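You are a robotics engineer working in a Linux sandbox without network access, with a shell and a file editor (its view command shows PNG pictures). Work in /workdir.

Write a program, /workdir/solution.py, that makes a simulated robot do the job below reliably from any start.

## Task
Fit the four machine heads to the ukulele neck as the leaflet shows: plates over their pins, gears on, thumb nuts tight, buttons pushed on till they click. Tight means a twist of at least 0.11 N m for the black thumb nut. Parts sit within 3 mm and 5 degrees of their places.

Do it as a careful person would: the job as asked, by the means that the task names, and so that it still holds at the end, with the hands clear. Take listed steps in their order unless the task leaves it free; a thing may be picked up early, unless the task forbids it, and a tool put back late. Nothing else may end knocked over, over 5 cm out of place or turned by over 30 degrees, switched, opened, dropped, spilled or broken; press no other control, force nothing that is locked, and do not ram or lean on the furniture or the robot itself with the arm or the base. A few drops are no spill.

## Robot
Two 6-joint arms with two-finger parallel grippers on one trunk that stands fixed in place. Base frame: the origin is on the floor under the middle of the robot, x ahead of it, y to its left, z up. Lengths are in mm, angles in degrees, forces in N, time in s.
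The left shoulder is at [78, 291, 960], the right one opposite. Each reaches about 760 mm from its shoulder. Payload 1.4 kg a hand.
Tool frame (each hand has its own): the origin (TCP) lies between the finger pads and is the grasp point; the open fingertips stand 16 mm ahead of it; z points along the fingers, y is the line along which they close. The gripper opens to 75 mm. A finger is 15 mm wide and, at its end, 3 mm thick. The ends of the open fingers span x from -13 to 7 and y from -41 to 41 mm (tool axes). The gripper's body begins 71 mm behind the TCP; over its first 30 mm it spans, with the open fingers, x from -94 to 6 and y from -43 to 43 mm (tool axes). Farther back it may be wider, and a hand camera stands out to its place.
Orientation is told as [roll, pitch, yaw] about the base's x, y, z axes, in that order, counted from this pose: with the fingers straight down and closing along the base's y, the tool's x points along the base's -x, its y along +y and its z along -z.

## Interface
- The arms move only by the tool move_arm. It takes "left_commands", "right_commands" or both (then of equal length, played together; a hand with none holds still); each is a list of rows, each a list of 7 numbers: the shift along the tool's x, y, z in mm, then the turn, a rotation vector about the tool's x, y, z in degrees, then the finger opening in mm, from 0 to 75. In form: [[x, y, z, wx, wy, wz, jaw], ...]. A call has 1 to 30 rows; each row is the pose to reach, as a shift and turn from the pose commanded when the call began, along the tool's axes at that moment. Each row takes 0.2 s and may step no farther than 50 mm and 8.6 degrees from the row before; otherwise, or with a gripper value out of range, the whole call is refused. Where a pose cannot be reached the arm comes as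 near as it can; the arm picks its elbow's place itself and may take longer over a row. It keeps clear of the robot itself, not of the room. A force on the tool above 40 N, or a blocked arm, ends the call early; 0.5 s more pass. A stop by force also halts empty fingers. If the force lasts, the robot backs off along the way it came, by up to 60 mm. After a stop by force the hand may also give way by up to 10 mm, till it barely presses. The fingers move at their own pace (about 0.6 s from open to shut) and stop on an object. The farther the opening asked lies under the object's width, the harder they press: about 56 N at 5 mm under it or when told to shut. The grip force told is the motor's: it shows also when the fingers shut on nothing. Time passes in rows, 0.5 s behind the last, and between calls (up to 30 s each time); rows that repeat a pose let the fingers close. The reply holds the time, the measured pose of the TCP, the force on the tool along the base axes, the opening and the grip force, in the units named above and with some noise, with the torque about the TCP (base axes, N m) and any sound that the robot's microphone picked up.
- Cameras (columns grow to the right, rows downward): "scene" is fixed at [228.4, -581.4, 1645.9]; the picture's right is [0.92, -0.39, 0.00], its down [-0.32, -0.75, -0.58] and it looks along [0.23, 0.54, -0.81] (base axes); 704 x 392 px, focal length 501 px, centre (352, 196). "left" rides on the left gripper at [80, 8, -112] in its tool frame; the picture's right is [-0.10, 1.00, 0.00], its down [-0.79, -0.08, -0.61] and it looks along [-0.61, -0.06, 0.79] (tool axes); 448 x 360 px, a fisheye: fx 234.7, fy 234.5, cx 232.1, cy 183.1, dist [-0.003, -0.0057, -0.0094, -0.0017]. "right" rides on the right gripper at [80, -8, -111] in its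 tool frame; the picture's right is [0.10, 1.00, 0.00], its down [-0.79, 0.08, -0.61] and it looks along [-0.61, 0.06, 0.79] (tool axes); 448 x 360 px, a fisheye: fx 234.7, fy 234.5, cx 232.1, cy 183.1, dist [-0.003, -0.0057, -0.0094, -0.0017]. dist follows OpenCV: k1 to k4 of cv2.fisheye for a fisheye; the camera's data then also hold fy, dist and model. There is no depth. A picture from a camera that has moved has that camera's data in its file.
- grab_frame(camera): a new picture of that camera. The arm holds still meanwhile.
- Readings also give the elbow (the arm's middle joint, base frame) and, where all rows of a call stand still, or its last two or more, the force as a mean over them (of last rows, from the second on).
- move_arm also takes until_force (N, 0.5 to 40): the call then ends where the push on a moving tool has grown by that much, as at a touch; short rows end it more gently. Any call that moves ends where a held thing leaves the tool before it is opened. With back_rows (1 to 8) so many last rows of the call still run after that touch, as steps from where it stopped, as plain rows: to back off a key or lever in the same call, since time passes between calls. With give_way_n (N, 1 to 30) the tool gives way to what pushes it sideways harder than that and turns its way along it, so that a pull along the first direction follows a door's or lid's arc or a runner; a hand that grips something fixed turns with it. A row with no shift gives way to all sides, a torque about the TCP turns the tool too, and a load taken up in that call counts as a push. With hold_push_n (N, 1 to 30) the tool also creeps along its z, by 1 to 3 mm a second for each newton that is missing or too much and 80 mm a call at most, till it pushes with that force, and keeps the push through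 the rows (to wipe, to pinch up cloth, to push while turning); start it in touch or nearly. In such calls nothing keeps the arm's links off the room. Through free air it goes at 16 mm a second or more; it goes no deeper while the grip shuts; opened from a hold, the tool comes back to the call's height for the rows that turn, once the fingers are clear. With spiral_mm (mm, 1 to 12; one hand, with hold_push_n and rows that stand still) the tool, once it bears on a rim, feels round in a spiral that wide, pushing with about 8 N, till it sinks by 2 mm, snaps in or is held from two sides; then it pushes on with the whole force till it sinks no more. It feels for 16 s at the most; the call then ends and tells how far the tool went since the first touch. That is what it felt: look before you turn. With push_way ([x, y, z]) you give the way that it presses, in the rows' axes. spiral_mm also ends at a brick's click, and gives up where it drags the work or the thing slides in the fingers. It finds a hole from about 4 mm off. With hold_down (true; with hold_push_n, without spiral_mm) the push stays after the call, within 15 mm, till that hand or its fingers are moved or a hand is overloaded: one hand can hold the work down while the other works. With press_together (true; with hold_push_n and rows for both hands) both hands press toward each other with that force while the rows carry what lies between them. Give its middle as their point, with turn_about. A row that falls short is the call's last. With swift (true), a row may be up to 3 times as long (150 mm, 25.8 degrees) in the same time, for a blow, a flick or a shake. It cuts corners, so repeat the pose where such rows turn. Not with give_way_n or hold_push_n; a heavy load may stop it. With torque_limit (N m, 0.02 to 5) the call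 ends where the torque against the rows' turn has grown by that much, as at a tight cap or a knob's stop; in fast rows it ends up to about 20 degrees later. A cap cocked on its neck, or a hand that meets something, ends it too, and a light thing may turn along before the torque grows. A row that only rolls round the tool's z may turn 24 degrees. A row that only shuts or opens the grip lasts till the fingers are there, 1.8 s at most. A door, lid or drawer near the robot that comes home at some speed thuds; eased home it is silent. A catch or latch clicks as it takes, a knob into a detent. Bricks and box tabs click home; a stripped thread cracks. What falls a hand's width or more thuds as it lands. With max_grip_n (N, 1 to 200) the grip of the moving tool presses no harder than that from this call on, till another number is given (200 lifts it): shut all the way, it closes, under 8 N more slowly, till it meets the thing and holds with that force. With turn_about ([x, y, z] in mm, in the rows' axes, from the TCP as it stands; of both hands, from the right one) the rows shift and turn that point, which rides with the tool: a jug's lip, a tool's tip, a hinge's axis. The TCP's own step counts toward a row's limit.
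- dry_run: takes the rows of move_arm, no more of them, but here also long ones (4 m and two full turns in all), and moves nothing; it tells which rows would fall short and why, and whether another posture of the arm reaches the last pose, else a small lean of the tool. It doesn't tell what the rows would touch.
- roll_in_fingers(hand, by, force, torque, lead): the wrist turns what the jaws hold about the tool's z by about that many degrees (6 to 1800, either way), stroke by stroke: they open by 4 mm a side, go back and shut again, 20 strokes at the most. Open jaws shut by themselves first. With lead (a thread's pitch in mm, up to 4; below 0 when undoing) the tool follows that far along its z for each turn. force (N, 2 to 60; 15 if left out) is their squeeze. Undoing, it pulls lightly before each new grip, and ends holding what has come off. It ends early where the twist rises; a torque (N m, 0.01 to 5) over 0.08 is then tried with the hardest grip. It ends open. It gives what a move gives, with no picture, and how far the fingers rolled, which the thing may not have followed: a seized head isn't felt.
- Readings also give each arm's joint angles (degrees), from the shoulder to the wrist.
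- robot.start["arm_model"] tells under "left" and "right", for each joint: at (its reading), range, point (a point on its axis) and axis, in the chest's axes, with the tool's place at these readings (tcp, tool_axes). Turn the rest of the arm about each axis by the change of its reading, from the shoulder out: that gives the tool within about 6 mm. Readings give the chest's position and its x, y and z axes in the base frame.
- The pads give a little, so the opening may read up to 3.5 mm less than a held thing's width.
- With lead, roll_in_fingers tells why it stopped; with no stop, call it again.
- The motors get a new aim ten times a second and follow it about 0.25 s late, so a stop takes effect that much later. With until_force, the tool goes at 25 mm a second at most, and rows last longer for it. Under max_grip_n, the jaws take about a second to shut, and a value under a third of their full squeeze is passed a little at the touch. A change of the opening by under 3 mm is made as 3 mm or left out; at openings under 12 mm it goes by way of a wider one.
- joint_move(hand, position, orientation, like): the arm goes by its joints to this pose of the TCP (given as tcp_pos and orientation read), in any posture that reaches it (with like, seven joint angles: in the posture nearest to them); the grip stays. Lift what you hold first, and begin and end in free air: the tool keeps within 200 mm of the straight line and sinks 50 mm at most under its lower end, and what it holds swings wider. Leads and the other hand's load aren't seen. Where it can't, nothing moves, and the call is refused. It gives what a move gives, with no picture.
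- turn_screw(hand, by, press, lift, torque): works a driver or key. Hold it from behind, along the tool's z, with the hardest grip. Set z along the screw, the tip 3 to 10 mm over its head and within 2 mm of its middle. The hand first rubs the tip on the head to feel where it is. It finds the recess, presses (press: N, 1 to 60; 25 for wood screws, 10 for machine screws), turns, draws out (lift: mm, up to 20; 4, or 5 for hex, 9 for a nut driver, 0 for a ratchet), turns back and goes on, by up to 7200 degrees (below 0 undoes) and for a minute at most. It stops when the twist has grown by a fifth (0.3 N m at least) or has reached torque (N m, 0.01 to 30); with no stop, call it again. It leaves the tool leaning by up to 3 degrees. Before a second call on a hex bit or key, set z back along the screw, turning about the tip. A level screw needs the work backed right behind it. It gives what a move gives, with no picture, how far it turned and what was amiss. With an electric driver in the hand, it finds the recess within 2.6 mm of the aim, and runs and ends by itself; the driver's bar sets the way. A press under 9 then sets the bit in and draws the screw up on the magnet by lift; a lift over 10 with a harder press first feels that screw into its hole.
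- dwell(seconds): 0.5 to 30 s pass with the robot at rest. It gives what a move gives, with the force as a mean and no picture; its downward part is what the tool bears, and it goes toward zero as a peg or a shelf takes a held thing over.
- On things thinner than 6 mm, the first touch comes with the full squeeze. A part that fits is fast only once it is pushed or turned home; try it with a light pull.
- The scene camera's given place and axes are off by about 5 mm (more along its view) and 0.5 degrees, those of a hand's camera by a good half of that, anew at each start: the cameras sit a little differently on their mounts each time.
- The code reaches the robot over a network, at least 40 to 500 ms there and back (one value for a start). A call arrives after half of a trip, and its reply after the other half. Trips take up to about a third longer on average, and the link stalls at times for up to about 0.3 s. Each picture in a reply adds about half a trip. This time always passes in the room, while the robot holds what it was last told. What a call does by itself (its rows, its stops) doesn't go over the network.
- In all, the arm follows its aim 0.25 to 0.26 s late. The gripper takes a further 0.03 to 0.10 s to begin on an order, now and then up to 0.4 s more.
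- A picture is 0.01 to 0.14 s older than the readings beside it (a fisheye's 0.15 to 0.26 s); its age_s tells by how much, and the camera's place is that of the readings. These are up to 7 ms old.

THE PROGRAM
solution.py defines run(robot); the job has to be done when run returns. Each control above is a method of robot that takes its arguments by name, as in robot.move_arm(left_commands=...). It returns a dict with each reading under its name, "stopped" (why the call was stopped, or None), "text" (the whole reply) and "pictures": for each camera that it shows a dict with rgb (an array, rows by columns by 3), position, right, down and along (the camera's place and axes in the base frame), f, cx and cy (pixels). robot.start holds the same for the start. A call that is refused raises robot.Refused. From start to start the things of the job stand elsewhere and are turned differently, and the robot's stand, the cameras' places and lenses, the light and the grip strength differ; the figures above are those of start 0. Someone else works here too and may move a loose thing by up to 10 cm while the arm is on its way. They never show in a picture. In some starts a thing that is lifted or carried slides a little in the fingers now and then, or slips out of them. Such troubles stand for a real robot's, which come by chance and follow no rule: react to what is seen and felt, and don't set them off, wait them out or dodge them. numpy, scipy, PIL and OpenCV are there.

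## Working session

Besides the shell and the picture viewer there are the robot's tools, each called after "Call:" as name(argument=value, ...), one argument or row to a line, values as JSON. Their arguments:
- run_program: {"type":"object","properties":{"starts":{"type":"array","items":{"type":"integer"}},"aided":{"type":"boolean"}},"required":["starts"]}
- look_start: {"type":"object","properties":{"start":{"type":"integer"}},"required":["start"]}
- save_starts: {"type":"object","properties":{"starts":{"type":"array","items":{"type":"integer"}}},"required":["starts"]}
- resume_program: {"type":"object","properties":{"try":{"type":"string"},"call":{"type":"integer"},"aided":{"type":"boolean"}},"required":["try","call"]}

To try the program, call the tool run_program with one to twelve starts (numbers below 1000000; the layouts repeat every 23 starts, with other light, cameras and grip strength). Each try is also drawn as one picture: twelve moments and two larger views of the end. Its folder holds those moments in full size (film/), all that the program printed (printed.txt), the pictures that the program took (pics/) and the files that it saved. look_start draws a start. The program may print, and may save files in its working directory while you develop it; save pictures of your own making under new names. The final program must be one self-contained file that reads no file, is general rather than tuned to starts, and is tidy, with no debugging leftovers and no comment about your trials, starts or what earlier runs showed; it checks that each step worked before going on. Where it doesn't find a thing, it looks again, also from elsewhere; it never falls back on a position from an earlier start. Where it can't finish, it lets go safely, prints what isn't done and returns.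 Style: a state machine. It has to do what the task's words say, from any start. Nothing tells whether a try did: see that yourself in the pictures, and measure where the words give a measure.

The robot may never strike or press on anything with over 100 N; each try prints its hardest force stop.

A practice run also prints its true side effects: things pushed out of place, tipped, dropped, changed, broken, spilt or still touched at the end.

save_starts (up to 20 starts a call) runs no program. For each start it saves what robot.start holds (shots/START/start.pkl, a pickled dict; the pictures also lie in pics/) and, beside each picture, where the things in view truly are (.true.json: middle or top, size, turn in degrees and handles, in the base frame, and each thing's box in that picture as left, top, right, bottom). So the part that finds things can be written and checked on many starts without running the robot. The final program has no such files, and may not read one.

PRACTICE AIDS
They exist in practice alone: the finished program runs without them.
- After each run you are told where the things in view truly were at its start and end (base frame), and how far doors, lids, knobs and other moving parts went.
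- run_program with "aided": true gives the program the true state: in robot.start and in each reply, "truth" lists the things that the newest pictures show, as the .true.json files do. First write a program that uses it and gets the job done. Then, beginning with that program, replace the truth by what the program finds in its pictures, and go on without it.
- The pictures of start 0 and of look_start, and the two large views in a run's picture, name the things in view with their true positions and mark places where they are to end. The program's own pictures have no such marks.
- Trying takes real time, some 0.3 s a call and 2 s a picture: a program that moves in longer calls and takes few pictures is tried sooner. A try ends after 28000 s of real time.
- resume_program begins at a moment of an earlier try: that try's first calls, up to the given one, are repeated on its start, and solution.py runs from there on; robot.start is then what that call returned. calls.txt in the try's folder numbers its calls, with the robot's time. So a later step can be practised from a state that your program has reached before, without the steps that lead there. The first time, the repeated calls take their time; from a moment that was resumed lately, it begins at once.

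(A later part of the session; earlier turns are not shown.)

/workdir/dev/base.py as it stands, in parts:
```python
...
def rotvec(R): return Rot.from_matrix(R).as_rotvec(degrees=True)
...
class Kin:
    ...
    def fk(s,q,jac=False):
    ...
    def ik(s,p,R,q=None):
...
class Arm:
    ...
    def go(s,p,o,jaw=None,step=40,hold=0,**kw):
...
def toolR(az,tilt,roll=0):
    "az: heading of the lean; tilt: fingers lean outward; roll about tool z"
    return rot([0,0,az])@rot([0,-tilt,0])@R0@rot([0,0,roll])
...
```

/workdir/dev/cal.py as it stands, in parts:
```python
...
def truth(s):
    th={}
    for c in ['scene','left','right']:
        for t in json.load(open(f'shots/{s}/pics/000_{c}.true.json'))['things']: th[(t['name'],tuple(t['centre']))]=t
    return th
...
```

```bash
cd /workdir && cat dev/base.py dev/geo.py dev/mont.py
```

```text
import numpy as np, cv2, json, pickle
from scipy.spatial.transform import Rotation as Rot
R0=np.diag([-1.,1.,-1.])
def rpy2R(o): return Rot.from_euler('xyz',o,degrees=True).as_matrix()@R0
def R2rpy(R): return Rot.from_matrix(R@R0).as_euler('xyz',degrees=True)
def rot(v): return cv2.Rodrigues(np.radians(np.asarray(v,float)))[0]
def rotvec(R): return Rot.from_matrix(R).as_rotvec(degrees=True)
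VERBOSE=False
IDX=[0,1,3,4,5,6]
class Kin:
    def __init__(s,start,side):
        m=start['arm_model'][side]
        s.q0=np.array(m['at'])[IDX]; s.rng=np.array(m['range'])[IDX]
        c=np.array(start['chest position']); 
        s.pt=np.array(m['point'])[IDX]+c; a=np.array(m['axis'])[IDX]; s.ax=a/np.linalg.norm(a,axis=1)[:,None]
        s.p0=np.array(m['tcp'])+c; s.R0=Rot.from_matrix(np.array(m['tool_axes']).T).as_matrix()
    def fk(s,q,jac=False):
        R=np.eye(3);t=np.zeros(3);A=[];P=[]
        for i in range(6):
            A.append(R@s.ax[i]);P.append(R@s.pt[i]+t)
            Ri=rot(s.ax[i]*(q[i]-s.q0[i]))
            t=R@(s.pt[i]-Ri@s.pt[i])+t; R=R@Ri
        p=R@s.p0+t;R=R@s.R0
        if not jac: return p,R
        A=np.array(A);P=np.array(P)
        return p,R,np.vstack([np.cross(A,p-P).T*np.pi/180,A.T]),P
    def ik(s,p,R,q=None):
        q=s.q0.copy() if q is None else np.array(q,float)
        lo=s.rng[:,0].copy();hi=s.rng[:,1].copy();lo[2]=16
        for it in range(60):
            pp,RR,J,_=s.fk(q,True)
            e=np.r_[p-pp,4*rotvec(R@RR.T)];J[3:]*=4
            if np.abs(e).max()<0.05:break
            dq=np.linalg.solve(J.T@J+0.05*np.eye(6),J.T@e)
            dq*=min(1,20/np.abs(dq).max())
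            q=np.clip(q+dq,lo,hi)
        return q,np.linalg.norm(e)
class Arm:
    def __init__(s,robot,side):
        s.r=robot; s.side=side; s.last=robot.start; s.jaw=robot.start[side+'_finger_gap']
        s.cp,s.cR=s.pose(); s.k=Kin(robot.start,side)
    def q(s): return np.array(s.last[s.side+'_joint angles'])[IDX]
    def pose(s):
        return np.array(s.last[s.side+'_tcp_pos'],float), rpy2R(s.last[s.side+'_orientation'])
    def rows(s,p,R,jaw,step=40,astep=8):
        d=s.cR.T@(p-s.cp); w=Rot.from_matrix(s.cR.T@R).as_rotvec(degrees=True)
        n=int(max(1,np.ceil(np.linalg.norm(d)/step),np.ceil(np.linalg.norm(w)/astep)))
        return [[*map(float,d*(i+1)/n),*map(float,w*(i+1)/n),float(jaw)] for i in range(n)]
    def go(s,p,o,jaw=None,step=40,hold=0,**kw):
        p=np.array(p,float); R=rpy2R(o) if np.ndim(o)==1 else o
        if jaw is not None: s.jaw=jaw
        q,e=s.k.ik(p,R,s.q())
        if e>1: print('UNREACHABLE',p,R2rpy(R).round(),q.round(),e); return
        rows=s.rows(p,R,min(75,s.jaw),step); rows+= [rows[-1]]*hold
        s.last=s.r.move_arm(**{s.side+'_commands':rows},**kw)
        s.cp,s.cR=p,R
        if any('out of reach' in k for k in s.last) or s.last['stopped']:
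            s.cp,s.cR=s.pose(); print('SHORT',[v for k,v in s.last.items() if 'out of reach' in k],s.last['stopped'])
        mp,mR=s.pose()
        if VERBOSE: print(s.side,'cmd',p.round(1),R2rpy(R).round(1),'got',mp,s.last[s.side+'_orientation'],'F',s.last[s.side+'_force'],'gap',s.last[s.side+'_finger_gap'],'t',s.last['t'],s.last['stopped'],s.q(),(s.q()-q).round(1))
        return s.last
def toolR(az,tilt,roll=0):
    "az: heading of the lean; tilt: fingers lean outward; roll about tool z"
    return rot([0,0,az])@rot([0,-tilt,0])@R0@rot([0,0,roll])
class Cam:
    def __init__(s,p):
        s.t=np.array(p['position'],float); s.R=Rot.from_matrix(np.array([p['right'],p['down'],p['along']],float).T).as_matrix()
        s.f=p['f'];s.fy=p.get('fy',p['f']);s.cx=p['cx'];s.cy=p['cy'];s.k=p.get('dist');s.rgb=p.get('rgb')
    def projc(s,X):
        X=np.asarray(X,float)
        if s.k is None: return np.stack([s.f*X[...,0]/X[...,2]+s.cx,s.fy*X[...,1]/X[...,2]+s.cy],-1)
        r=np.hypot(X[...,0],X[...,1])+1e-9;th=np.arctan2(r,X[...,2]);t2=th*th;k=s.k
        d=th*(1+t2*(k[0]+t2*(k[1]+t2*(k[2]+t2*k[3]))))/r
        return np.stack([s.f*d*X[...,0]+s.cx,s.fy*d*X[...,1]+s.cy],-1)
    def proj(s,X): return s.projc((np.asarray(X,float)-s.t)@s.R)
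    def rayc(s,uv):
        uv=np.asarray(uv,float);x=(uv[...,0]-s.cx)/s.f;y=(uv[...,1]-s.cy)/s.fy
        if s.k is None:
            v=np.stack([x,y,np.ones_like(x)],-1);return v/np.linalg.norm(v,axis=-1,keepdims=True)
        d=np.hypot(x,y)+1e-9;th=d.copy();k=s.k
        for _ in range(8):
            t2=th*th;th=d/(1+t2*(k[0]+t2*(k[1]+t2*(k[2]+t2*k[3]))))
        return np.stack([np.sin(th)*x/d,np.sin(th)*y/d,np.cos(th)],-1)
    def ray(s,uv): return s.rayc(uv)@s.R.T
    def onz(s,uv,z):
        r=s.ray(uv);return s.t+r*((z-s.t[2])/r[...,2])[...,None]
def loadcam(path):
    p=json.load(open(path.replace('.png','.json')));p['rgb']=cv2.imread(path)[...,::-1].copy();return Cam(p)
def tri(cams,uvs):
    A=np.zeros((3,3));b=np.zeros(3)
    for c,uv in zip(cams,uvs):
        r=c.ray(uv);M=np.eye(3)-np.outer(r,r);A+=M;b+=M@c.t
    return np.linalg.solve(A,b)
def ortho(c,x0,x1,y0,y1,z,s=1.0):
    "top view: x up, y to the left"
    xs=np.arange(x1,x0,-1/s);ys=np.arange(y1,y0,-1/s)
    X=np.stack([*np.meshgrid(xs,ys,indexing='ij'),np.full((len(xs),len(ys)),z)],-1)
    uv=c.proj(X).astype(np.float32)
    return cv2.remap(c.rgb,uv[...,0],uv[...,1],cv2.INTER_CUBIC)
def feasible(a,p,R):
    q=a.q()
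    for f in np.linspace(0,1,10)[1:]:
        q,e=a.k.ik(a.cp+(p-a.cp)*f,a.cR@rot(rotvec(a.cR.T@R)*f),q)
        if e>0.5 or q[3]>86: return False
    return True
from cal import *
from scipy.spatial import ConvexHull
GAM=[1]
def prism(xy,z0,z1):
    xy=np.array(xy,float);return np.vstack([np.c_[xy,np.full(len(xy),z)] for z in (z0,z1)])
def box(x0,x1,y0,y1,z0,z1): return prism([(x0,y0),(x1,y0),(x1,y1),(x0,y1)],z0,z1)
def lathe(prof,c=(0,0),n=24):
    a=np.arange(n)*2*np.pi/n
    return np.vstack([np.c_[c[0]+r*np.cos(a),c[1]+r*np.sin(a),np.full(n,z)] for r,z in prof])
def rod(r,x0,x1,y,z): return lathe([(r,x0),(r,x1)],(y,z),16)[:,[2,0,1]]
def sym(h): return h+[(x,-y) for x,y in h[::-1] if y!=0]
def hits(eq,eye,P):
    d=(P-eye)@eq[:,:3].T;o=eq[:,:3]@eye+eq[:,3]
    with np.errstate(divide='ignore',invalid='ignore'): t=-o/d
    tin=np.where(d<0,t,-9).max(1);tout=np.where(d>0,t,9).min(1)
    return np.where(tin<tout,tin,np.inf)
def outline(solids,eye,step):
    "solids: list of (verts, material, is_hole)"
    out=[]
    eqs=[ConvexHull(v).equations for v,m,h in solids]
    for k,(V,m,hole) in enumerate(solids):
        if hole:
            n=len(V)//2;I=np.r_[np.arange(n,2*n)];J=np.roll(I,-1)
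        else:
            h=ConvexHull(V);fr=h.equations@np.r_[eye,1]>0
            a,b=np.nonzero(fr[:,None]&~fr[h.neighbors]);I=h.simplices[a,(b+1)%3];J=h.simplices[a,(b+2)%3]
        L=np.linalg.norm(V[J]-V[I],axis=1);cum=np.r_[0,np.cumsum(L)]
        s=np.arange(step/2,cum[-1],step if cum[-1]>60 else step/1.5);e=np.searchsorted(cum,s)-1;f=(s-cum[e])/L[e]
        i,j=I[e],J[e];P=V[i]+(V[j]-V[i])*f[:,None]
        N=np.cross(V[j]-V[i],P-eye);N/=np.linalg.norm(N,axis=1)[:,None];N*=np.sign(((P-V.mean(0))*N).sum(1))[:,None]
        if hole:N=-N
        ok=np.ones(len(P),bool)
        if hole: ok&=((eye-P)[:,:2]*N[:,:2]).sum(1)<0.25*(eye[2]-P[:,2])
        for k2,(V2,m2,h2) in enumerate(solids):
            if k2==k or h2 or (hole and k2==0):continue
            for off in (0.05,1.2):
                t=hits(eqs[k2],eye,P+N*off);ok&=~((t<1)|((t<np.inf)&(m2==m)))
        out+=[(k,a_,b_,f_,*n_) for a_,b_,f_,n_ in zip(i[ok],j[ok],f[ok],N[ok])]
    return np.array(out)
def points(solids,S):
    off=np.r_[0,np.cumsum([len(s[0]) for s in solids])];V=np.vstack([s[0] for s in solids]);k=S[:,0].astype(int)
    a=V[off[k]+S[:,1].astype(int)];b=V[off[k]+S[:,2].astype(int)];return a+(b-a)*S[:,3:4]
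def chroma(c):
    l=np.log(c+4);return l[...,0]-l[...,1],l[...,1]-l[...,2],l[...,1]
def search(img,uv,n,reach,mats):
    s=np.arange(-reach-3,reach+3.01,.5);t=n[:,::-1]*[1,-1]
    pr=0
    for k in (-1,0,1):
        g=(uv[:,None]+n[:,None]*s[None,:,None]+k*t[:,None]).astype(np.float32)
        pr=pr+cv2.remap(img,g[...,0],g[...,1],cv2.INTER_LINEAR)/3
    mag=np.linalg.norm(pr[:,7:-3]-pr[:,3:-7],axis=2);lin=mag;pr=255*(pr/255)**(1/GAM[0]);ci=pr[:,:-10];co=pr[:,10:];s=s[5:-5];cont=np.linalg.norm(pr[:,7:-3]-pr[:,3:-7],axis=2)
    ai,bi,li=chroma(ci);ao,bo,lo=chroma(co)
    ok=np.ones_like(mag)
    for m in set(mats):
        r=mats==m
        w={'wood':np.clip((ai-ao-.08)/.15,0,1)*(ai>.38),'post':np.clip((ao-ai-.05)/.15,0,1),'steel':np.clip((bo-bi+abs(li-lo)*.3)/.15,0,1),'ivory':np.clip((bo-bi)/.12,0,1),'brass':np.clip((bi-bo)/.2,0,1),'black':np.clip((lo-li)/.4,0,1)}[m]
        ok[r]=w[r]
    pk=(mag[:,1:-1]>=mag[:,:-2])&(mag[:,1:-1]>mag[:,2:])
    sc=np.sqrt(cont[:,1:-1])*ok[:,1:-1]*pk*np.exp(-.5*(s[1:-1]/reach)**2)
    i=sc.argmax(1)+1;r=np.arange(len(i));a,b,c=mag[r,i-1],mag[r,i],mag[r,i+1]
    d=s[i]+.25*(a-c)/np.minimum(a-2*b+c,-1e-6)
    return d,(sc.max(1)>0)*ok[r,i]*np.clip(cont[r,i]/25,0,1)
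def finger_mask(uv):
    u,v=uv.T
    return (u<4)|(u>444)|(v<4)|(v>235)|(np.hypot(u-232,v-183)>222)|((v>146)&(u<181)&(u>160-(v-150)*.9))|((v>154)&(u>274)&(u<296+(v-158)*.9))
def bundle(build,par,groups,free,show=None,sig=(.5,1.5),zfix=None,reaches=(9,6,4,3,2,2),step=2.5):
    "groups: list of (cams, pos, yaw)"
    names=[k for k in par if k in free];x=np.array([par[k] for k in names],float);x0=x.copy()
    G=np.array([[*g[1],g[2]] for g in groups],float);views=[(gi,c) for gi,g in enumerate(groups) for c in g[0]]
    Y=np.zeros((len(views),6));imgs=[255*(c.rgb.astype(np.float32)/255)**GAM[0] for _,c in views];bias=0
    def tocam(P,g,y,c): return ((P@rot(y[:3]).T+y[3:])@rot([0,0,g[3]]).T+g[:3]-c.t)@c.R
    for reach in reaches:
        sol=build({**par,**dict(zip(names,x))});D=[]
        for (gi,c),y,img in zip(views,Y,imgs):
            eye=(rot([0,0,G[gi,3]]).T@(c.t-G[gi,:3])-y[3:])@rot(y[:3])
            S=outline(sol,eye,step);P=points(sol,S);uv=c.projc(tocam(P,G[gi],y,c))
            n=c.projc(tocam(P+S[:,4:7]*.1,G[gi],y,c))-uv;n/=np.linalg.norm(n,axis=1)[:,None]
            k=~finger_mask(uv);S,uv,n=S[k],uv[k],n[k]
            if not len(S): D.append((S,uv,n,np.zeros(0)));continue
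            d,w=search(img,uv,n,reach,np.array([sol[int(i)][1] for i in S[:,0]]));k=w>.2
            D.append((S[k],(uv+n*d[:,None])[k],n[k],w[k]))
        for it in range(3):
            nx,ng=len(x),G.size;N=nx+ng+Y.size+1;H=np.zeros((N,N));g=np.zeros(N);allr=[]
            sol=build({**par,**dict(zip(names,x))});sols=[build({**par,**dict(zip(names,x+np.eye(nx)[i]*.01))}) for i in range(nx)]
            for vi,((gi,c),(S,U,n,w)) in enumerate(zip(views,D)):
                if not len(S):continue
                f=lambda P,gg,y:((c.projc(tocam(P,gg,y,c))-U)*n).sum(1)+bias
                P=points(sol,S);r=f(P,G[gi],Y[vi])
                J=np.array([f(points(s,S),G[gi],Y[vi])-r for s in sols]+[f(P,G[gi]+e*.01,Y[vi])-r for e in np.eye(4)]+[f(P,G[gi],Y[vi]+e*.01)-r for e in np.eye(6)]+[r*0+.01]).T/.01
                W=w/(1+(r/(.2*reach))**2)/.5**2;idx=np.r_[:nx,nx+gi*4:nx+gi*4+4,nx+ng+vi*6:nx+ng+vi*6+6,N-1]
                H[np.ix_(idx,idx)]+=J.T@(J*W[:,None]);g[idx]+=J.T@(W*r);allr.append(r)
            pr=np.r_[np.full(nx,1/2.**2 if reach<7 else 100),np.full(ng,1e-4),np.tile([1/sig[0]**2]*3+[1/sig[1]**2]*3,len(Y)),1/.02**2]
            g+=pr*np.r_[x-x0,np.zeros(ng),Y.ravel(),bias];H+=np.diag(pr)
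            d=-np.linalg.solve(H,g);x=x+d[:nx];G+=d[nx:nx+ng].reshape(G.shape);Y+=d[nx+ng:-1].reshape(Y.shape);bias+=d[-1]
        allr=np.concatenate(allr)
    sd=np.sqrt(np.diag(np.linalg.inv(H)))
    print(len(allr),'res',np.median(abs(allr)).round(3),'G',G,'Ystd',Y.std(0))
    print(' '.join(f'{k}={v:.2f}({s:.2f})' for k,v,s in zip(names,x,sd)))
    if show:
        ims=[]
        for vi in show:
            gi,c=views[vi];y=Y[vi];eye=(rot([0,0,G[gi,3]]).T@(c.t-G[gi,:3])-y[3:])@rot(y[:3])
            uv=c.projc(tocam(points(sol,outline(sol,eye,step)),G[gi],y,c));m=np.median(uv,0);h=np.clip(np.ptp(uv,axis=0).max()/2+6,20,90);z=190/h
            M=np.array([[-z,0,190+z*m[0]],[0,-z,190+z*m[1]]]);im=cv2.warpAffine(c.rgb[...,::-1],M,(380,380),flags=cv2.INTER_CUBIC)
            for p in uv@M[:,:2].T+M[:,2]: cv2.circle(im,tuple((p*16).astype(int)),16,(0,255,0),-1,cv2.LINE_AA,4)
            ims.append(im)
        mont(ims,4,'out/m.png')
    return dict(zip(names,x)),G,Y
def cams(run,nm):
    return [l['cam'] for l in pickle.load(open(f'out/{run}.pkl','rb'))[1] if l['tag'][0]==nm and 'cam' in l]
import sys,cv2,numpy as np
def mont(files,cols,out,scale=1,labels=None):
    ims=[]
    for i,f in enumerate(files):
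        im=cv2.imread(f) if isinstance(f,str) else f.copy()
        if scale!=1: im=cv2.resize(im,None,fx=scale,fy=scale,interpolation=cv2.INTER_CUBIC if scale>1 else cv2.INTER_AREA)
        lab=labels[i] if labels else (f[-32:] if isinstance(f,str) else str(i))
        cv2.putText(im,lab,(3,13),0,0.45,(0,0,0),3);cv2.putText(im,lab,(3,13),0,0.45,(0,255,255),1)
        ims.append(im)
    h=max(i.shape[0] for i in ims);w=max(i.shape[1] for i in ims)
    rows=(len(ims)+cols-1)//cols
    M=np.zeros((rows*h,cols*w,3),np.uint8)
    for i,im in enumerate(ims):
        M[i//cols*h:i//cols*h+im.shape[0],i%cols*w:i%cols*w+im.shape[1]]=im
    cv2.imwrite(out,M)
if __name__=='__main__':
    mont(sys.argv[4:],int(sys.argv[2]),sys.argv[1],float(sys.argv[3]))
```

View /workdir/start0/pics/000_scene.png

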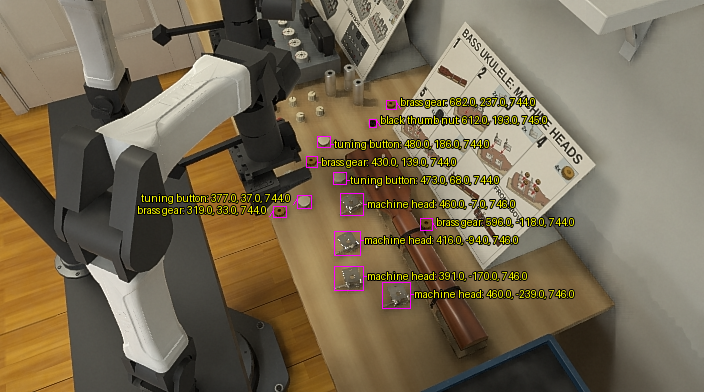

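```bash
cd /workdir && ls runs/009_start16/pics | head -50 && python3 - <<'E'
import pickle
st,log=pickle.load(open('runs/009_start16/log.pkl','rb'))
print([ (i,l['tag']) for i,l in enumerate(log)])
print(st.keys())
print(st['arm_model']['right'])
E
cat solution.py | tail -45; cat dev/cal.py
```

```text
000_left.json
000_left.png
000_right.json
000_right.png
000_scene.json
000_scene.png
005_right.json
005_right.png
007_right.json
007_right.png
009_right.json
009_right.png
012_right.json
012_right.png
014_right.json
014_right.png
016_right.json
016_right.png
019_right.json
019_right.png
021_right.json
021_right.png
023_right.json
023_right.png
026_right.json
026_right.png
028_right.json
028_right.png
031_right.json
031_right.png
033_right.json
033_right.png
036_right.json
036_right.png
038_right.json
038_right.png
040_right.json
040_right.png
043_right.json
043_right.png
045_right.json
045_right.png
047_right.json
047_right.png
051_right.json
051_right.png
054_right.json
054_right.png
056_right.json
056_right.png
[(0, ('neck', 0, 15)), (1, ('neck', 0, 20)), (2, ('neck', 0, 35)), (3, ('neck', 30, 35)), (4, ('neck', 60, 35)), (5, ('neck', 60, 15)), (6, ('neck', 90, 10)), (7, ('neck', 90, 30)), (8, ('neck', 100, 45)), (9, ('neck', 120, 20)), (10, ('neck', 120, 0)), (11, ('neck', 45, 10)), (12, ('neck', 0, 15)), (13, ('neck', -45, 10)), (14, ('neck', -70, 0)), (15, ('neck', -70, 20)), (16, ('neck', -60, 35)), (17, ('neck', -30, 30)), (18, ('neck', 0, 15)), (19, ('plate', 20, 0)), (20, ('plate', 20, -20)), (21, ('plate', 20, 0)), (22, ('plate', 60, 25)), (23, ('plate', 90, 30)), (24, ('plate', 90, 45)), (25, ('plate', 90, 0)), (26, ('plate', 120, 0)), (27, ('plate', 150, 0)), (28, ('plate', 150, 20)), (29, ('plate', 150, 0)), (30, ('plate', 90, 0)), (31, ('plate', 20, 0)), (32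, ('plate', -45, 20)), (33, ('plate', -60, 0)), (34, ('plate', 20, 0)), (35, ('button', 20, 0)), (36, ('button', 20, -20)), (37, ('button', 20, 0)), (38, ('button', 60, 25)), (39, ('button', 90, 30)), (40, ('button', 90, 45)), (41, ('button', 90, 0)), (42, ('button', 120, 0)), (43, ('button', 150, 0)), (44, ('button', 150, 20)), (45, ('button', 150, 35)), (46, ('button', 150, 0)), (47, ('button', 90, 0)), (48, ('button', 20, 0)), (49, ('button', -45, 20)), (50, ('button', -60, 0)), (51, ('button', 20, 0)), (52, 'shut'), (53, 'fing'), (54, 'fing'), (55, '30'), (56, 'fing'), (57, 'fing'), (58, '75'), (59, 'fing')]
dict_keys(['stopped', 'text', 't', 'left_tcp_pos', 'left_orientation', 'left_force', 'left_wrist_torque', 'left_finger_gap', 'left_finger_force', 'left_joint angles', 'left_elbow', 'right_tcp_pos', 'right_orientation', 'right_force', 'right_wrist_torque', 'right_finger_gap', 'right_finger_force', 'right_joint angles', 'right_elbow', 'chest position', 'chest axes', 'pictures', 'arm_model'])
{'at': [5.9, 13.16, 0.0, 88.78, 77.88, 89.74, 5.91], 'range': [[-148.0, 173.0], [-88.0, 118.0], [0.0, 0.0], [2.0, 175.0], [-88.0, 88.0], [2.0, 178.0], [-118.0, 118.0]], 'point': [[60.0, -300.0, -40.9], [79.9, -297.9, 0.0], [79.9, -297.9, 0.0], [139.7, -291.7, 257.1], [390.4, -265.8, 265.1], [430.0, -261.7, 191.2], [390.8, -265.6, 155.8]], 'axis': [[0.0, 0.0, 1.0], [-0.1029, 0.9947, 0.0], [0.0, 0.0, 0.0], [-0.1029, 0.9947, 0.0], [-0.1029, 0.9947, 0.0], [-0.9947, -0.1029, -0.0033], [0.0028, 0.0048, -1.0]], 'slides': [False, False, False, False, False, False, False], 'tcp': [347.1, -265.0, 24.7], 'tool_axes': [[-1.0, 0.0001, -0.0028], [0.0001, 1.0, 0.0048], [0.0028, 0.0048, -1.0]]}
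    return cv2.remap(c.rgb,uv[...,0],uv[...,1],cv2.INTER_CUBIC)
def feasible(a,p,R):
    q=a.q()
    for f in np.linspace(0,1,10)[1:]:
        q,e=a.k.ik(a.cp+(p-a.cp)*f,a.cR@rot(rotvec(a.cR.T@R)*f),q)
        if e>0.5 or q[3]>86: return False
    return True
def run(robot):
    R=Arm(robot,'right'); L=Arm(robot,'left')
    log=[]
    def g(a,tag):
        r=robot.grab_frame(camera=a.side); log.append(dict(tag=tag,last={k:v for k,v in a.last.items() if k!='truth'},pic=r['pictures'][a.side],truth=r.get('truth'),side=a.side))
    def go(a,p,Rr,tag=None,**kw):
        p=np.array(p,float)
        if not feasible(a,p,Rr): print('skip',p,tag); return
        a.go(p,Rr,hold=1,**kw)
        if tag: g(a,tag)
    go(L,[280,400,980],toolR(0,0))
    go(R,[350,-150,900],toolR(0,0))
    H=np.array([452,-20,780.])
    for az,tilt,ahead,z in [(0,15,15,870),(0,20,25,830),(0,35,30,830),(30,35,45,825),(60,35,55,825),(60,15,40,825),(90,10,45,825),(90,30,60,825),(100,45,75,825),(120,20,50,825),(120,0,50,835),(90,0,40,825),(45,10,30,825),(0,15,20,830),(-45,10,30,830),(-70,0,50,830),(-70,20,65,825),(-60,35,65,825),(-30,30,40,825),(0,15,0,880)]:
        d=rot([0,0,az])[:,0]
        go(R,[*(H+d*ahead)[:2],z],toolR(az,tilt),('neck',az,tilt))
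    for nm,P in (('plate',[363,-50,740]),('button',[299,-19,740])):
        go(R,[P[0]+10,P[1],850],toolR(20,0))
        for az,tilt,ahead,z in [(20,0,15,775),(20,-20,0,770),(20,-35,-5,770),(20,0,15,775),(60,25,30,770),(90,30,30,770),(90,45,30,770),(90,0,20,775),(120,0,20,775),(150,0,20,775),(150,20,25,775),(150,35,30,775),(150,0,20,775),(90,0,20,775),(20,0,20,775),(-45,20,30,775),(-60,0,20,775),(20,0,10,850)]:
            d=rot([0,0,az])[:,0]
            go(R,[*(P+d*ahead)[:2],z],toolR(az,tilt),(nm,az,tilt))
    go(R,[350,-20,880],toolR(0,0),jaw=0); g(R,'shut')
    go(L,[350,220,980],toolR(-45,30))
    go(L,[350,110,1010],toolR(-90,60)); g(L,'fing'); 
    go(R,[350,-20,880],toolR(0,0),jaw=30); g(L,'fing');g(R,'30')
    go(R,[350,-20,880],toolR(90,0),jaw=30); g(L,'fing')
    go(R,[350,-20,880],toolR(90,0),jaw=75); g(L,'fing');g(R,'75')
    go(R,[350,-20,880],toolR(45,0),jaw=75); g(L,'fing')
    pickle.dump((robot.start,log),open('log.pkl','wb'))
    go(L,[350,220,980],toolR(-45,30))
    go(R,[350,-100,800],toolR(0,0),jaw=75)
    for z in (760,800,860,920):
      for az,tilt in ((0,0),(90,0),(0,30)):
        go(R,[350,-100,z+20],toolR(az,tilt))
        rows=R.rows(np.array([120,-100,z+20.]),R.cR,75,step=8)
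        r=robot.dry_run(right_commands=rows)
        print(z+20,az,tilt,len(rows),r['text'][:260])
    print(r)
import sys;sys.path.insert(0,'dev')
from base import *
from mont import mont
from scipy.optimize import least_squares
np.set_printoptions(suppress=True,precision=2,linewidth=170)
def blobs(rgb):
    f=cv2.GaussianBlur(rgb.astype(np.float32),(0,0),0.7)+4
    bg=cv2.medianBlur(rgb,71).astype(np.float32)+4
    l=np.log(f/bg)
    out={}
    for n,m in (('black thumb nut',l[...,0]<-0.7),('tuning button',(l[...,2]-l[...,0]>0.18)&(l[...,0]>-0.7)),('brass gear',(l[...,2]-l[...,0]<-0.3)&(l[...,1]-l[...,0]>-0.2))):
        m=cv2.morphologyEx(m.astype(np.uint8),cv2.MORPH_CLOSE,np.ones((3,3)))
        cs,_=cv2.findContours(m,cv2.RETR_EXTERNAL,cv2.CHAIN_APPROX_NONE)
        o=[]
        for c in cs:
            a=cv2.contourArea(c);h=cv2.convexHull(c)
            if a>30 and a/cv2.contourArea(h)>0.85:
                M=cv2.moments(h);o.append((M['m10']/M['m00'],M['m01']/M['m00'],M['m00']))
        out[n]=np.array(o).reshape(-1,3)
    return out
def truth(s):
    th={}
    for c in ['scene','left','right']:
        for t in json.load(open(f'shots/{s}/pics/000_{c}.true.json'))['things']: th[(t['name'],tuple(t['centre']))]=t
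    return th
def calibrate(run,s,side='right'):
    start,log=pickle.load(open(f'runs/{run}/log.pkl','rb'))
    k=Kin(start,side)
    TT=[t for t in truth(s) if t[0] in ('black thumb nut','tuning button','brass gear')]
    V=[]
    for l in [dict(pic=start['pictures'][side],last=start,side=side)]+log:
        if l['side']!=side: V.append(None);continue
        c=Cam(l['pic'])
        p=np.array(l['last'][side+'_tcp_pos']);R=rpy2R(l['last'][side+'_orientation']);q=np.array(l['last'][side+'_joint angles'])[IDX]
        V.append((c,blobs(c.rgb),p,R,q,k.fk(q,True)))
    def pose(x,v):
        c,B,p,R,q,(p0,R0_,J,P)=v
        tc=R.T@(c.t-p);Rc=R.T@c.R
        dq=x[6:12].copy();dq[1:4]+=x[12:15]*J[2,1:4]/5
        p1,R1=k.fk(q+dq)
        p=p+p1-p0+x[15:18];R=R1@R0_.T@R
        Rt=R@rot(x[:3]);pt=p+R@x[3:6]
        return pt+Rt@tc,Rt@Rc
    sig=np.array([1,1,1,4,4,4,2,2,2,3,3,3,.5,.5,.5,4,4,4])
    x=np.zeros(18)
    for gate in (-1,14,9,6,5):
        D=[]
        if gate<0:
            T=[t for t in json.load(open(f'shots/{s}/pics/000_{side}.true.json'))['things'] if 'box' in t and t['name']!='machine head']
            D=[(V[0],np.array([t['centre'] for t in T]),np.array([[(t['box'][0]+t['box'][2]-1)/2,(t['box'][1]+t['box'][3]-1)/2] for t in T]))]
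        else:
          for v in V:
            if v is None: continue
            t,R=pose(x,v);X=[];U=[]
            for nm,P in TT:
                uv=v[0].projc((np.array(P)-t)@R);b=v[1][nm];dist=np.linalg.norm(P-t)
                if not len(b) or dist>430:continue
                d=np.linalg.norm(b[:,:2]-uv,axis=1);i=d.argmin()
                ex=np.pi*({'bl':9,'tu':13,'br':12}[nm[:2]]*235/dist)**2
                if d[i]<gate and .6<b[i,2]/ex<1.5: X.append(P);U.append(b[i,:2])
            if X:D.append((v,np.array(X),np.array(U)))
        def model(y):
            out=[]
            for v,X,U in D:
                t,R=pose(y,v);out.append((v[0].projc((X-t)@R)-U).ravel())
            return np.r_[np.concatenate(out),y/sig]
        r=least_squares(model,x,loss='soft_l1');x=r.x
        print(len(r.fun)//2,r.x,np.median(abs(r.fun)).round(2))
    for l,v in zip(log,V[1:]):
        if v is not None:
            c=Cam(l['pic']);c.t,c.R=pose(x,v);l['cam']=c
    pickle.dump((start,log),open(f'out/{run}.pkl','wb'))
if __name__=='__main__':
    calibrate('009_start16',16);calibrate('008_start19',19)
```

```bash
cd /workdir && P=runs/009_start16/pics; python3 dev/mont.py out/m.png 3 1.3 $P/005_right.png $P/009_right.png $P/016_right.png $P/026_right.png $P/033_right.png $P/051_right.png
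```

```text
(no output)
```

View /workdir/out/m.png

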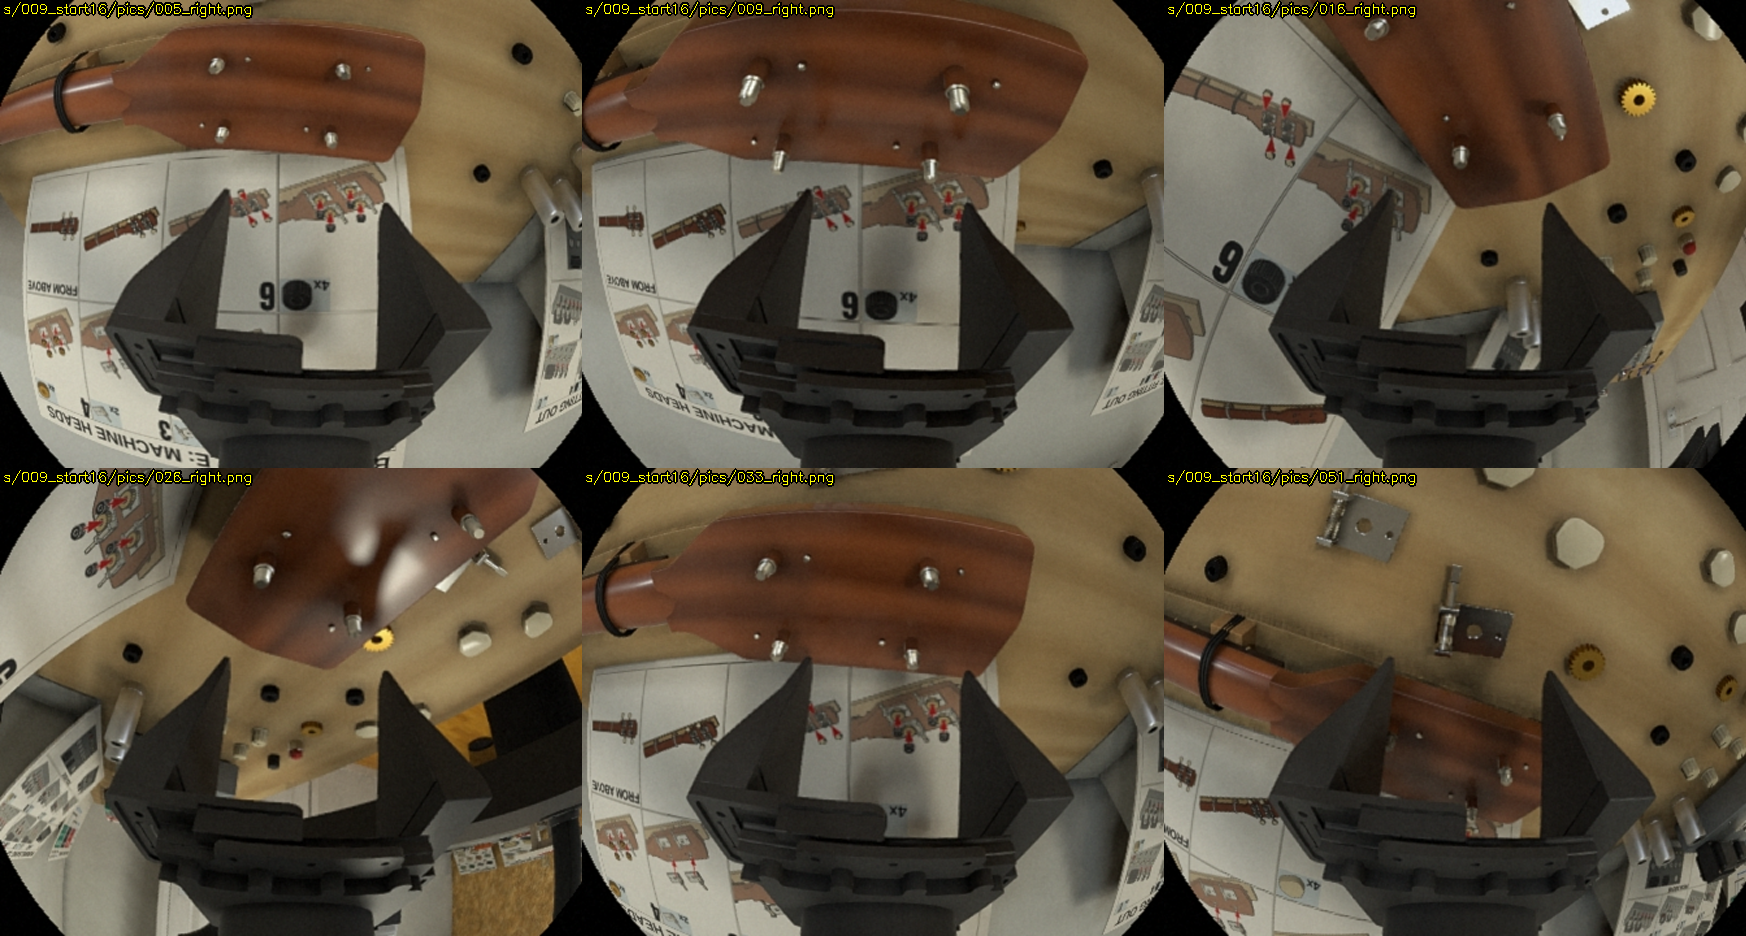

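```bash
cd /workdir && cat > dev/t1.py <<'E'
from cal import *
import collections
names=collections.defaultdict(list)
P4=('machine head','brass gear','black thumb nut','tuning button')
for s in range(23):
    T=truth(s)
    for (n,c),t in T.items(): names[n].append(t['size'])
    parts=[(n,np.array(c)) for n,c in T if n in P4]
    far=[(n.split()[-1],int(c[0]),int(c[1]),int(min(np.hypot(c[0]-60,c[1]-300),np.hypot(c[0]-60,c[1]+300)))) for n,c in parts]
    far=[f for f in far if f[3]>600 or f[1]<260]
    dd={}
    for n,c in parts:
        for (n2,c2) in T:
            d=np.hypot(*(c-c2)[:2])
            k='part' if n2 in P4 else n2.split()[-1]
            if d>0.1: dd[k]=min(dd.get(k,999),int(d))
    print(s,len(parts),far,{k:v for k,v in dd.items() if v<70})
for n,v in names.items(): print(n,len(v),np.median(v,0))
print(json.load(open('shots/0/pics/000_scene.true.json')).keys())
E
python3 dev/t1.py; python3 dev/mont.py out/m.png 4 0.68 $(for s in 1 2 4 5 7 9 11 13 14 15 18 20; do echo shots/$s/pics/000_scene.png; done)
```

```text
0 15 [('gear', 682, 237, 625)] {'part': 58}
1 16 [] {'part': 45}
2 16 [('gear', 243, 108, 265), ('button', 253, -127, 259)] {'part': 47}
3 16 [] {'part': 54}
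4 16 [('nut', 235, 153, 228), ('button', 230, 75, 282), ('nut', 675, 285, 615), ('nut', 205, 244, 155), ('button', 248, -107, 269)] {'part': 49}
5 15 [] {'part': 55}
6 16 [('gear', 227, -94, 265), ('nut', 218, 86, 266), ('nut', 226, -6, 337), ('button', 240, -144, 238)] {'part': 51}
7 16 [] {'part': 45}
8 15 [('nut', 227, 36, 312)] {'part': 49}
9 16 [('gear', 752, 199, 699)] {'part': 52}
10 16 [] {'part': 56}
11 16 [('gear', 674, 284, 614)] {'part': 44}
12 15 [('gear', 679, 145, 638)] {'part': 44}
13 15 [('gear', 224, -11, 332), ('button', 248, 188, 218), ('button', 238, 90, 275)] {'part': 51, 'jewel': 67}
14 16 [('head', 218, -360, 169), ('head', 175, -438, 179), ('head', 111, -538, 243), ('gear', 196, -294, 136)] {'part': 56}
15 16 [('nut', 661, 196, 609)] {'part': 49}
16 15 [('gear', 251, -148, 244), ('button', 246, 82, 286)] {'part': 58, 'jewel': 52}
17 16 [] {'part': 53}
18 16 [('head', 631, -52, 622), ('nut', 210, 279, 151)] {'part': 43}
19 16 [('gear', 214, -155, 211)] {'part': 55}
20 16 [('gear', 758, 90, 728), ('gear', 649, 90, 625), ('gear', 605, 42, 602), ('nut', 775, 136, 733)] {'part': 49}
21 15 [('nut', 651, 137, 613)] {'part': 49}
22 16 [] {'part': 50}
machine head 92 [44. 13. 56.]
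brass gear 90 [24. 23.  8.]
tuning button 92 [27.  9. 27.]
black thumb nut 87 [18. 18. 10.]
lamp jewel 6 [21. 21. 22.]
fuse cap 1 [18. 18. 18.]
dict_keys(['time_s', 'things'])
```

View /workdir/out/m.png

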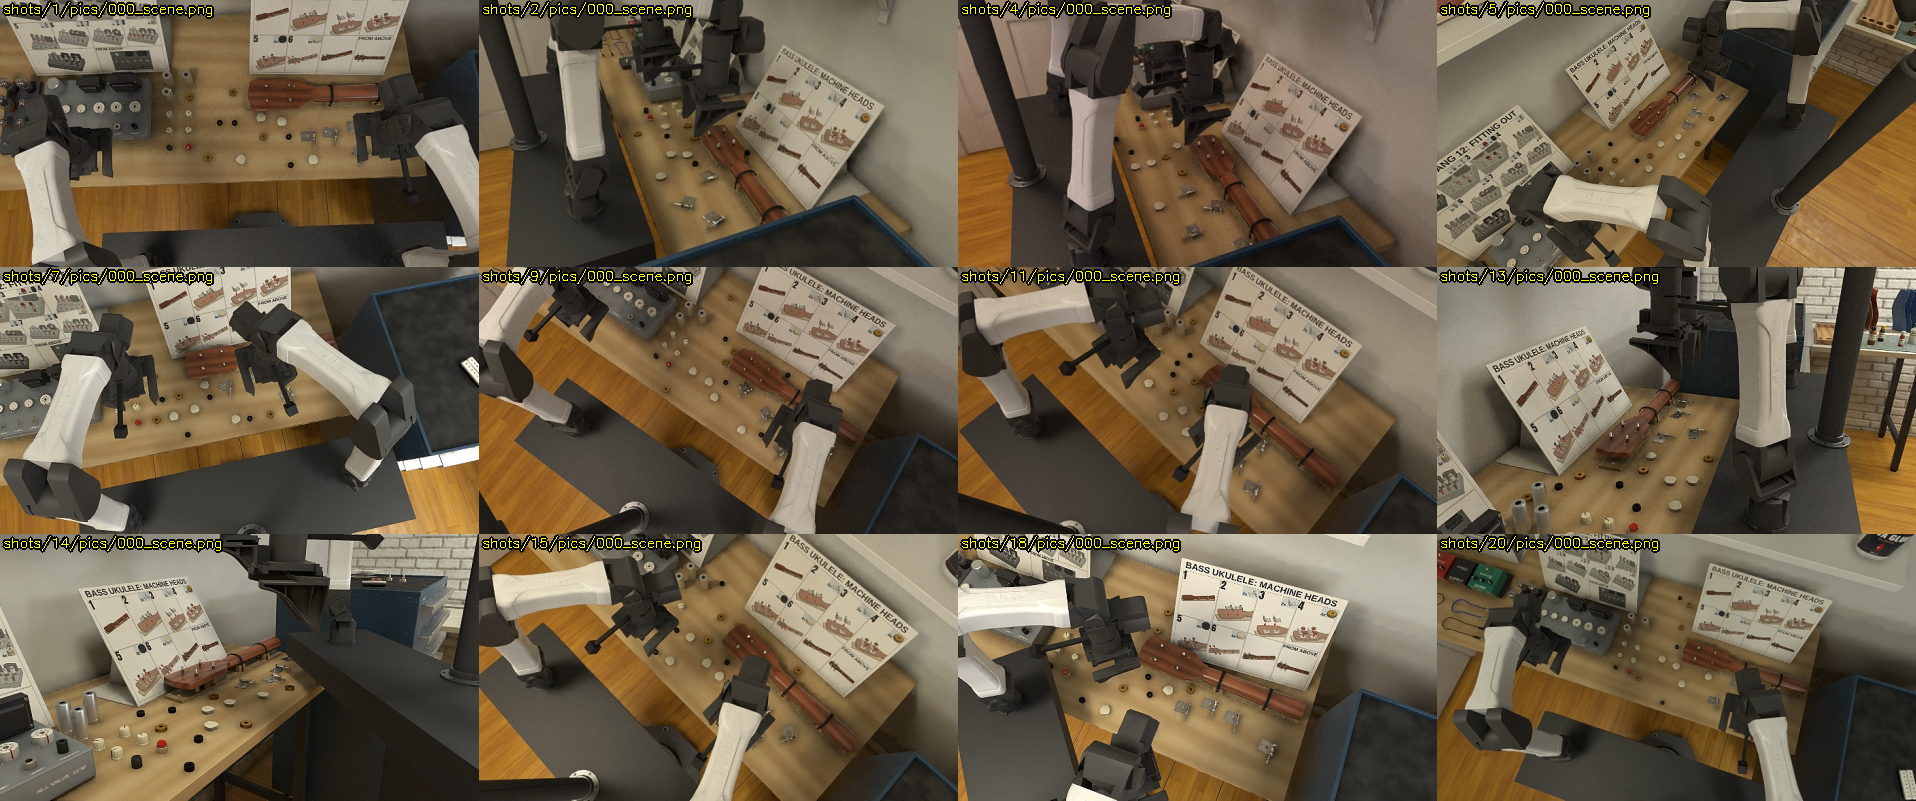

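```bash
cd /workdir && cat > dev/x_servo.py <<'E'
def run(robot):
    a=Arm(robot,'right'); L=Arm(robot,'left'); log=[]
    L.go([280,400,980],toolR(0,0))
    def goq(qs,tag):
        rows=[]
        for q in qs:
            p,R=a.k.fk(q); rows.append([*map(float,a.cR.T@(p-a.cp)),*map(float,rotvec(a.cR.T@R)),40.])
        a.last=robot.move_arm(right_commands=rows); a.cp,a.cR=p,R
        log.append((tag,np.array(qs),{k:v for k,v in a.last.items() if k.startswith('right') or k in('t','stopped')}))
    rng=np.random.default_rng(1)
    for P,R in (([420,-60,880],toolR(10,20)),([330,-200,860],toolR(40,0))):
        a.go(P,R,hold=1); q0,_=a.k.ik(a.cp,a.cR,a.q())
        for d in np.r_[np.arange(0,1.21,.1),np.arange(1.1,-1.21,-.1),np.arange(-1.1,0.8,.1)]: goq([q0+d],'ramp')
        for rep in range(3):
          for amp,n in ((1.,6),(1.,12),(.7,8),(.5,8)):
            goq([q0+rng.normal(0,1,6)],'off')
            goq([q0+amp*(1-i/n)*(-1)**i for i in range(n)]+[q0],('dith',amp,n))
        for i in range(25): goq([q0+rng.normal(0,.9,6)]*(1+i%2),'rand')
        for i in range(3):
            goq([q0+1.5],'rand'); 
            for k in range(3): goq([q0+1.5]*3,'wait')
            goq([q0-1.5],'rand'); 
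            for k in range(3): goq([q0-1.5]*3,'wait')
    pickle.dump((robot.start,log),open('log.pkl','wb'))
    print(a.last['text'])
E
cat dev/base.py dev/x_servo.py > solution.py
```

```text
(no output)
```

Call:
run_program(
  starts=[3,16],
)

```text
start 3: the program crashed; ended at 134 s after 112 calls; force stops 0; side effects: none; picture: runs/010_start3/film.png
truly, at the start (base frame, mm): machine head middle [406.0, -42.0, 746.0], turned -55.0 degrees; brass gear middle [400.0, 129.0, 744.0], turned 0.0 degrees; machine head middle [376.0, -141.0, 746.0], turned -90.0 degrees; brass gear middle [558.0, 210.0, 744.0], turned -89.0 degrees; machine head middle [384.0, -223.0, 746.0], turned -87.0 degrees; brass gear middle [390.0, 210.0, 744.0], turned -102.0 degrees; machine head middle [422.0, -307.0, 746.0], turned -124.0 degrees; brass gear middle [624.0, 241.0, 744.0], turned 13.0 degrees; black thumb nut middle [329.0, 214.0, 745.0], turned 167.0 degrees; tuning button middle [300.0, 161.0, 744.0], turned -77.0 degrees; black thumb nut middle [507.0, 192.0, 745.0], turned 100.0 degrees; tuning button middle [286.0, 101.0, 744.0], turned -103.0 degrees; black thumb nut middle [386.0, 39.0, 745.0], turned -121.0 degrees; tuning button middle [277.0, 16.0, 744.0], turned -83.0 degrees; black thumb nut middle [453.0, -133.0, 745.0], turned -9.0 degrees; tuning button middle [281.0, -68.0, 744.0], turned -82.0 degrees
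truly, at the end (base frame, mm): machine head middle [406.0, -42.0, 746.0], turned -55.0 degrees; brass gear middle [400.0, 129.0, 744.0], turned 0.0 degrees; machine head middle [376.0, -141.0, 746.0], turned -90.0 degrees; brass gear middle [558.0, 210.0, 744.0], turned -89.0 degrees; machine head middle [384.0, -223.0, 746.0], turned -87.0 degrees; brass gear middle [390.0, 210.0, 744.0], turned -102.0 degrees; machine head middle [422.0, -307.0, 746.0], turned -124.0 degrees; brass gear middle [624.0, 241.0, 744.0], turned 13.0 degrees; black thumb nut middle [329.0, 214.0, 745.0], turned 167.0 degrees; tuning button middle [300.0, 161.0, 744.0], turned -77.0 degrees; black thumb nut middle [507.0, 192.0, 745.0], turned 100.0 degrees; tuning button middle [286.0, 101.0, 744.0], turned -103.0 degrees; black thumb nut middle [386.0, 39.0, 745.0], turned -121.0 degrees; tuning button middle [277.0, 16.0, 744.0], turned -83.0 degrees; black thumb nut middle [453.0, -133.0, 745.0], turned -9.0 degrees; tuning button middle [281.0, -68.0, 744.0], turned -82.0 degrees
Traceback (most recent call last):
  File "solution.py", line 127, in run
    goq([q0-1.5],'rand');
    ~~~^^^^^^^^^^^^^^^^^
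  File "solution.py", line 113, in goq
    a.last=robot.move_arm(right_commands=rows); a.cp,a.cR=p,R
           ~~~~~~~~~~~~~~^^^^^^^^^^^^^^^^^^^^^
Refused: row 1 steps farther than a row can; nothing moved

start 16: the program crashed; ended at 144 s after 112 calls; force stops 0; side effects: none; picture: runs/010_start16/film.png
truly, at the start (base frame, mm): machine head middle [363.0, -50.0, 746.0], turned -76.0 degrees; brass gear middle [251.0, -148.0, 744.0], turned -23.0 degrees; machine head middle [326.0, -129.0, 746.0], turned -92.0 degrees; brass gear middle [362.0, 30.0, 744.0], turned 28.0 degrees; machine head middle [269.0, -256.0, 746.0], turned -70.0 degrees; machine head middle [323.0, -339.0, 746.0], turned -66.0 degrees; brass gear middle [314.0, 179.0, 744.0], turned -84.0 degrees; black thumb nut middle [520.0, 162.0, 745.0], turned -112.0 degrees; tuning button middle [264.0, 141.0, 744.0], turned -50.0 degrees; black thumb nut middle [387.0, 144.0, 745.0], turned -149.0 degrees; tuning button middle [246.0, 82.0, 744.0], turned -130.0 degrees; black thumb nut middle [387.0, -232.0, 745.0], turned -15.0 degrees; tuning button middle [299.0, -19.0, 744.0], turned -92.0 degrees; black thumb nut middle [320.0, 100.0, 745.0], turned 127.0 degrees; tuning button middle [277.0, -73.0, 744.0], turned -84.0 degrees; lamp jewel middle [302.0, 230.0, 751.0], turned -90.0 degrees
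truly, at the end (base frame, mm): machine head middle [363.0, -50.0, 746.0], turned -76.0 degrees; brass gear middle [251.0, -148.0, 744.0], turned -23.0 degrees; machine head middle [326.0, -129.0, 746.0], turned -92.0 degrees; brass gear middle [362.0, 30.0, 744.0], turned 28.0 degrees; machine head middle [269.0, -256.0, 746.0], turned -70.0 degrees; machine head middle [323.0, -339.0, 746.0], turned -66.0 degrees; brass gear middle [314.0, 179.0, 744.0], turned -84.0 degrees; black thumb nut middle [520.0, 162.0, 745.0], turned -112.0 degrees; tuning button middle [264.0, 141.0, 744.0], turned -50.0 degrees; black thumb nut middle [387.0, 144.0, 745.0], turned -149.0 degrees; tuning button middle [246.0, 82.0, 744.0], turned -130.0 degrees; black thumb nut middle [387.0, -232.0, 745.0], turned -15.0 degrees; tuning button middle [299.0, -19.0, 744.0], turned -92.0 degrees; black thumb nut middle [320.0, 100.0, 745.0], turned 127.0 degrees; tuning button middle [277.0, -73.0, 744.0], turned -84.0 degrees; machine head leaflet middle [623.0, -130.0, 873.0], turned -84.0 degrees
Traceback (most recent call last):
  File "solution.py", line 127, in run
    goq([q0-1.5],'rand');
    ~~~^^^^^^^^^^^^^^^^^
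  File "solution.py", line 113, in goq
    a.last=robot.move_arm(right_commands=rows); a.cp,a.cR=p,R
           ~~~~~~~~~~~~~~^^^^^^^^^^^^^^^^^^^^^
Refused: row 1 steps farther than a row can; nothing moved
```

```bash
cd /workdir && sed -i 's/q0+1.5/q0+.9/g; s/q0-1.5/q0-.9/g; s/rng.normal(0,.9,6)/rng.uniform(-1.1,1.1,6)/; s/rng.normal(0,1,6)/rng.uniform(-1,1,6)/' dev/x_servo.py && cat dev/base.py dev/x_servo.py > solution.py
```

```text
(no output)
```

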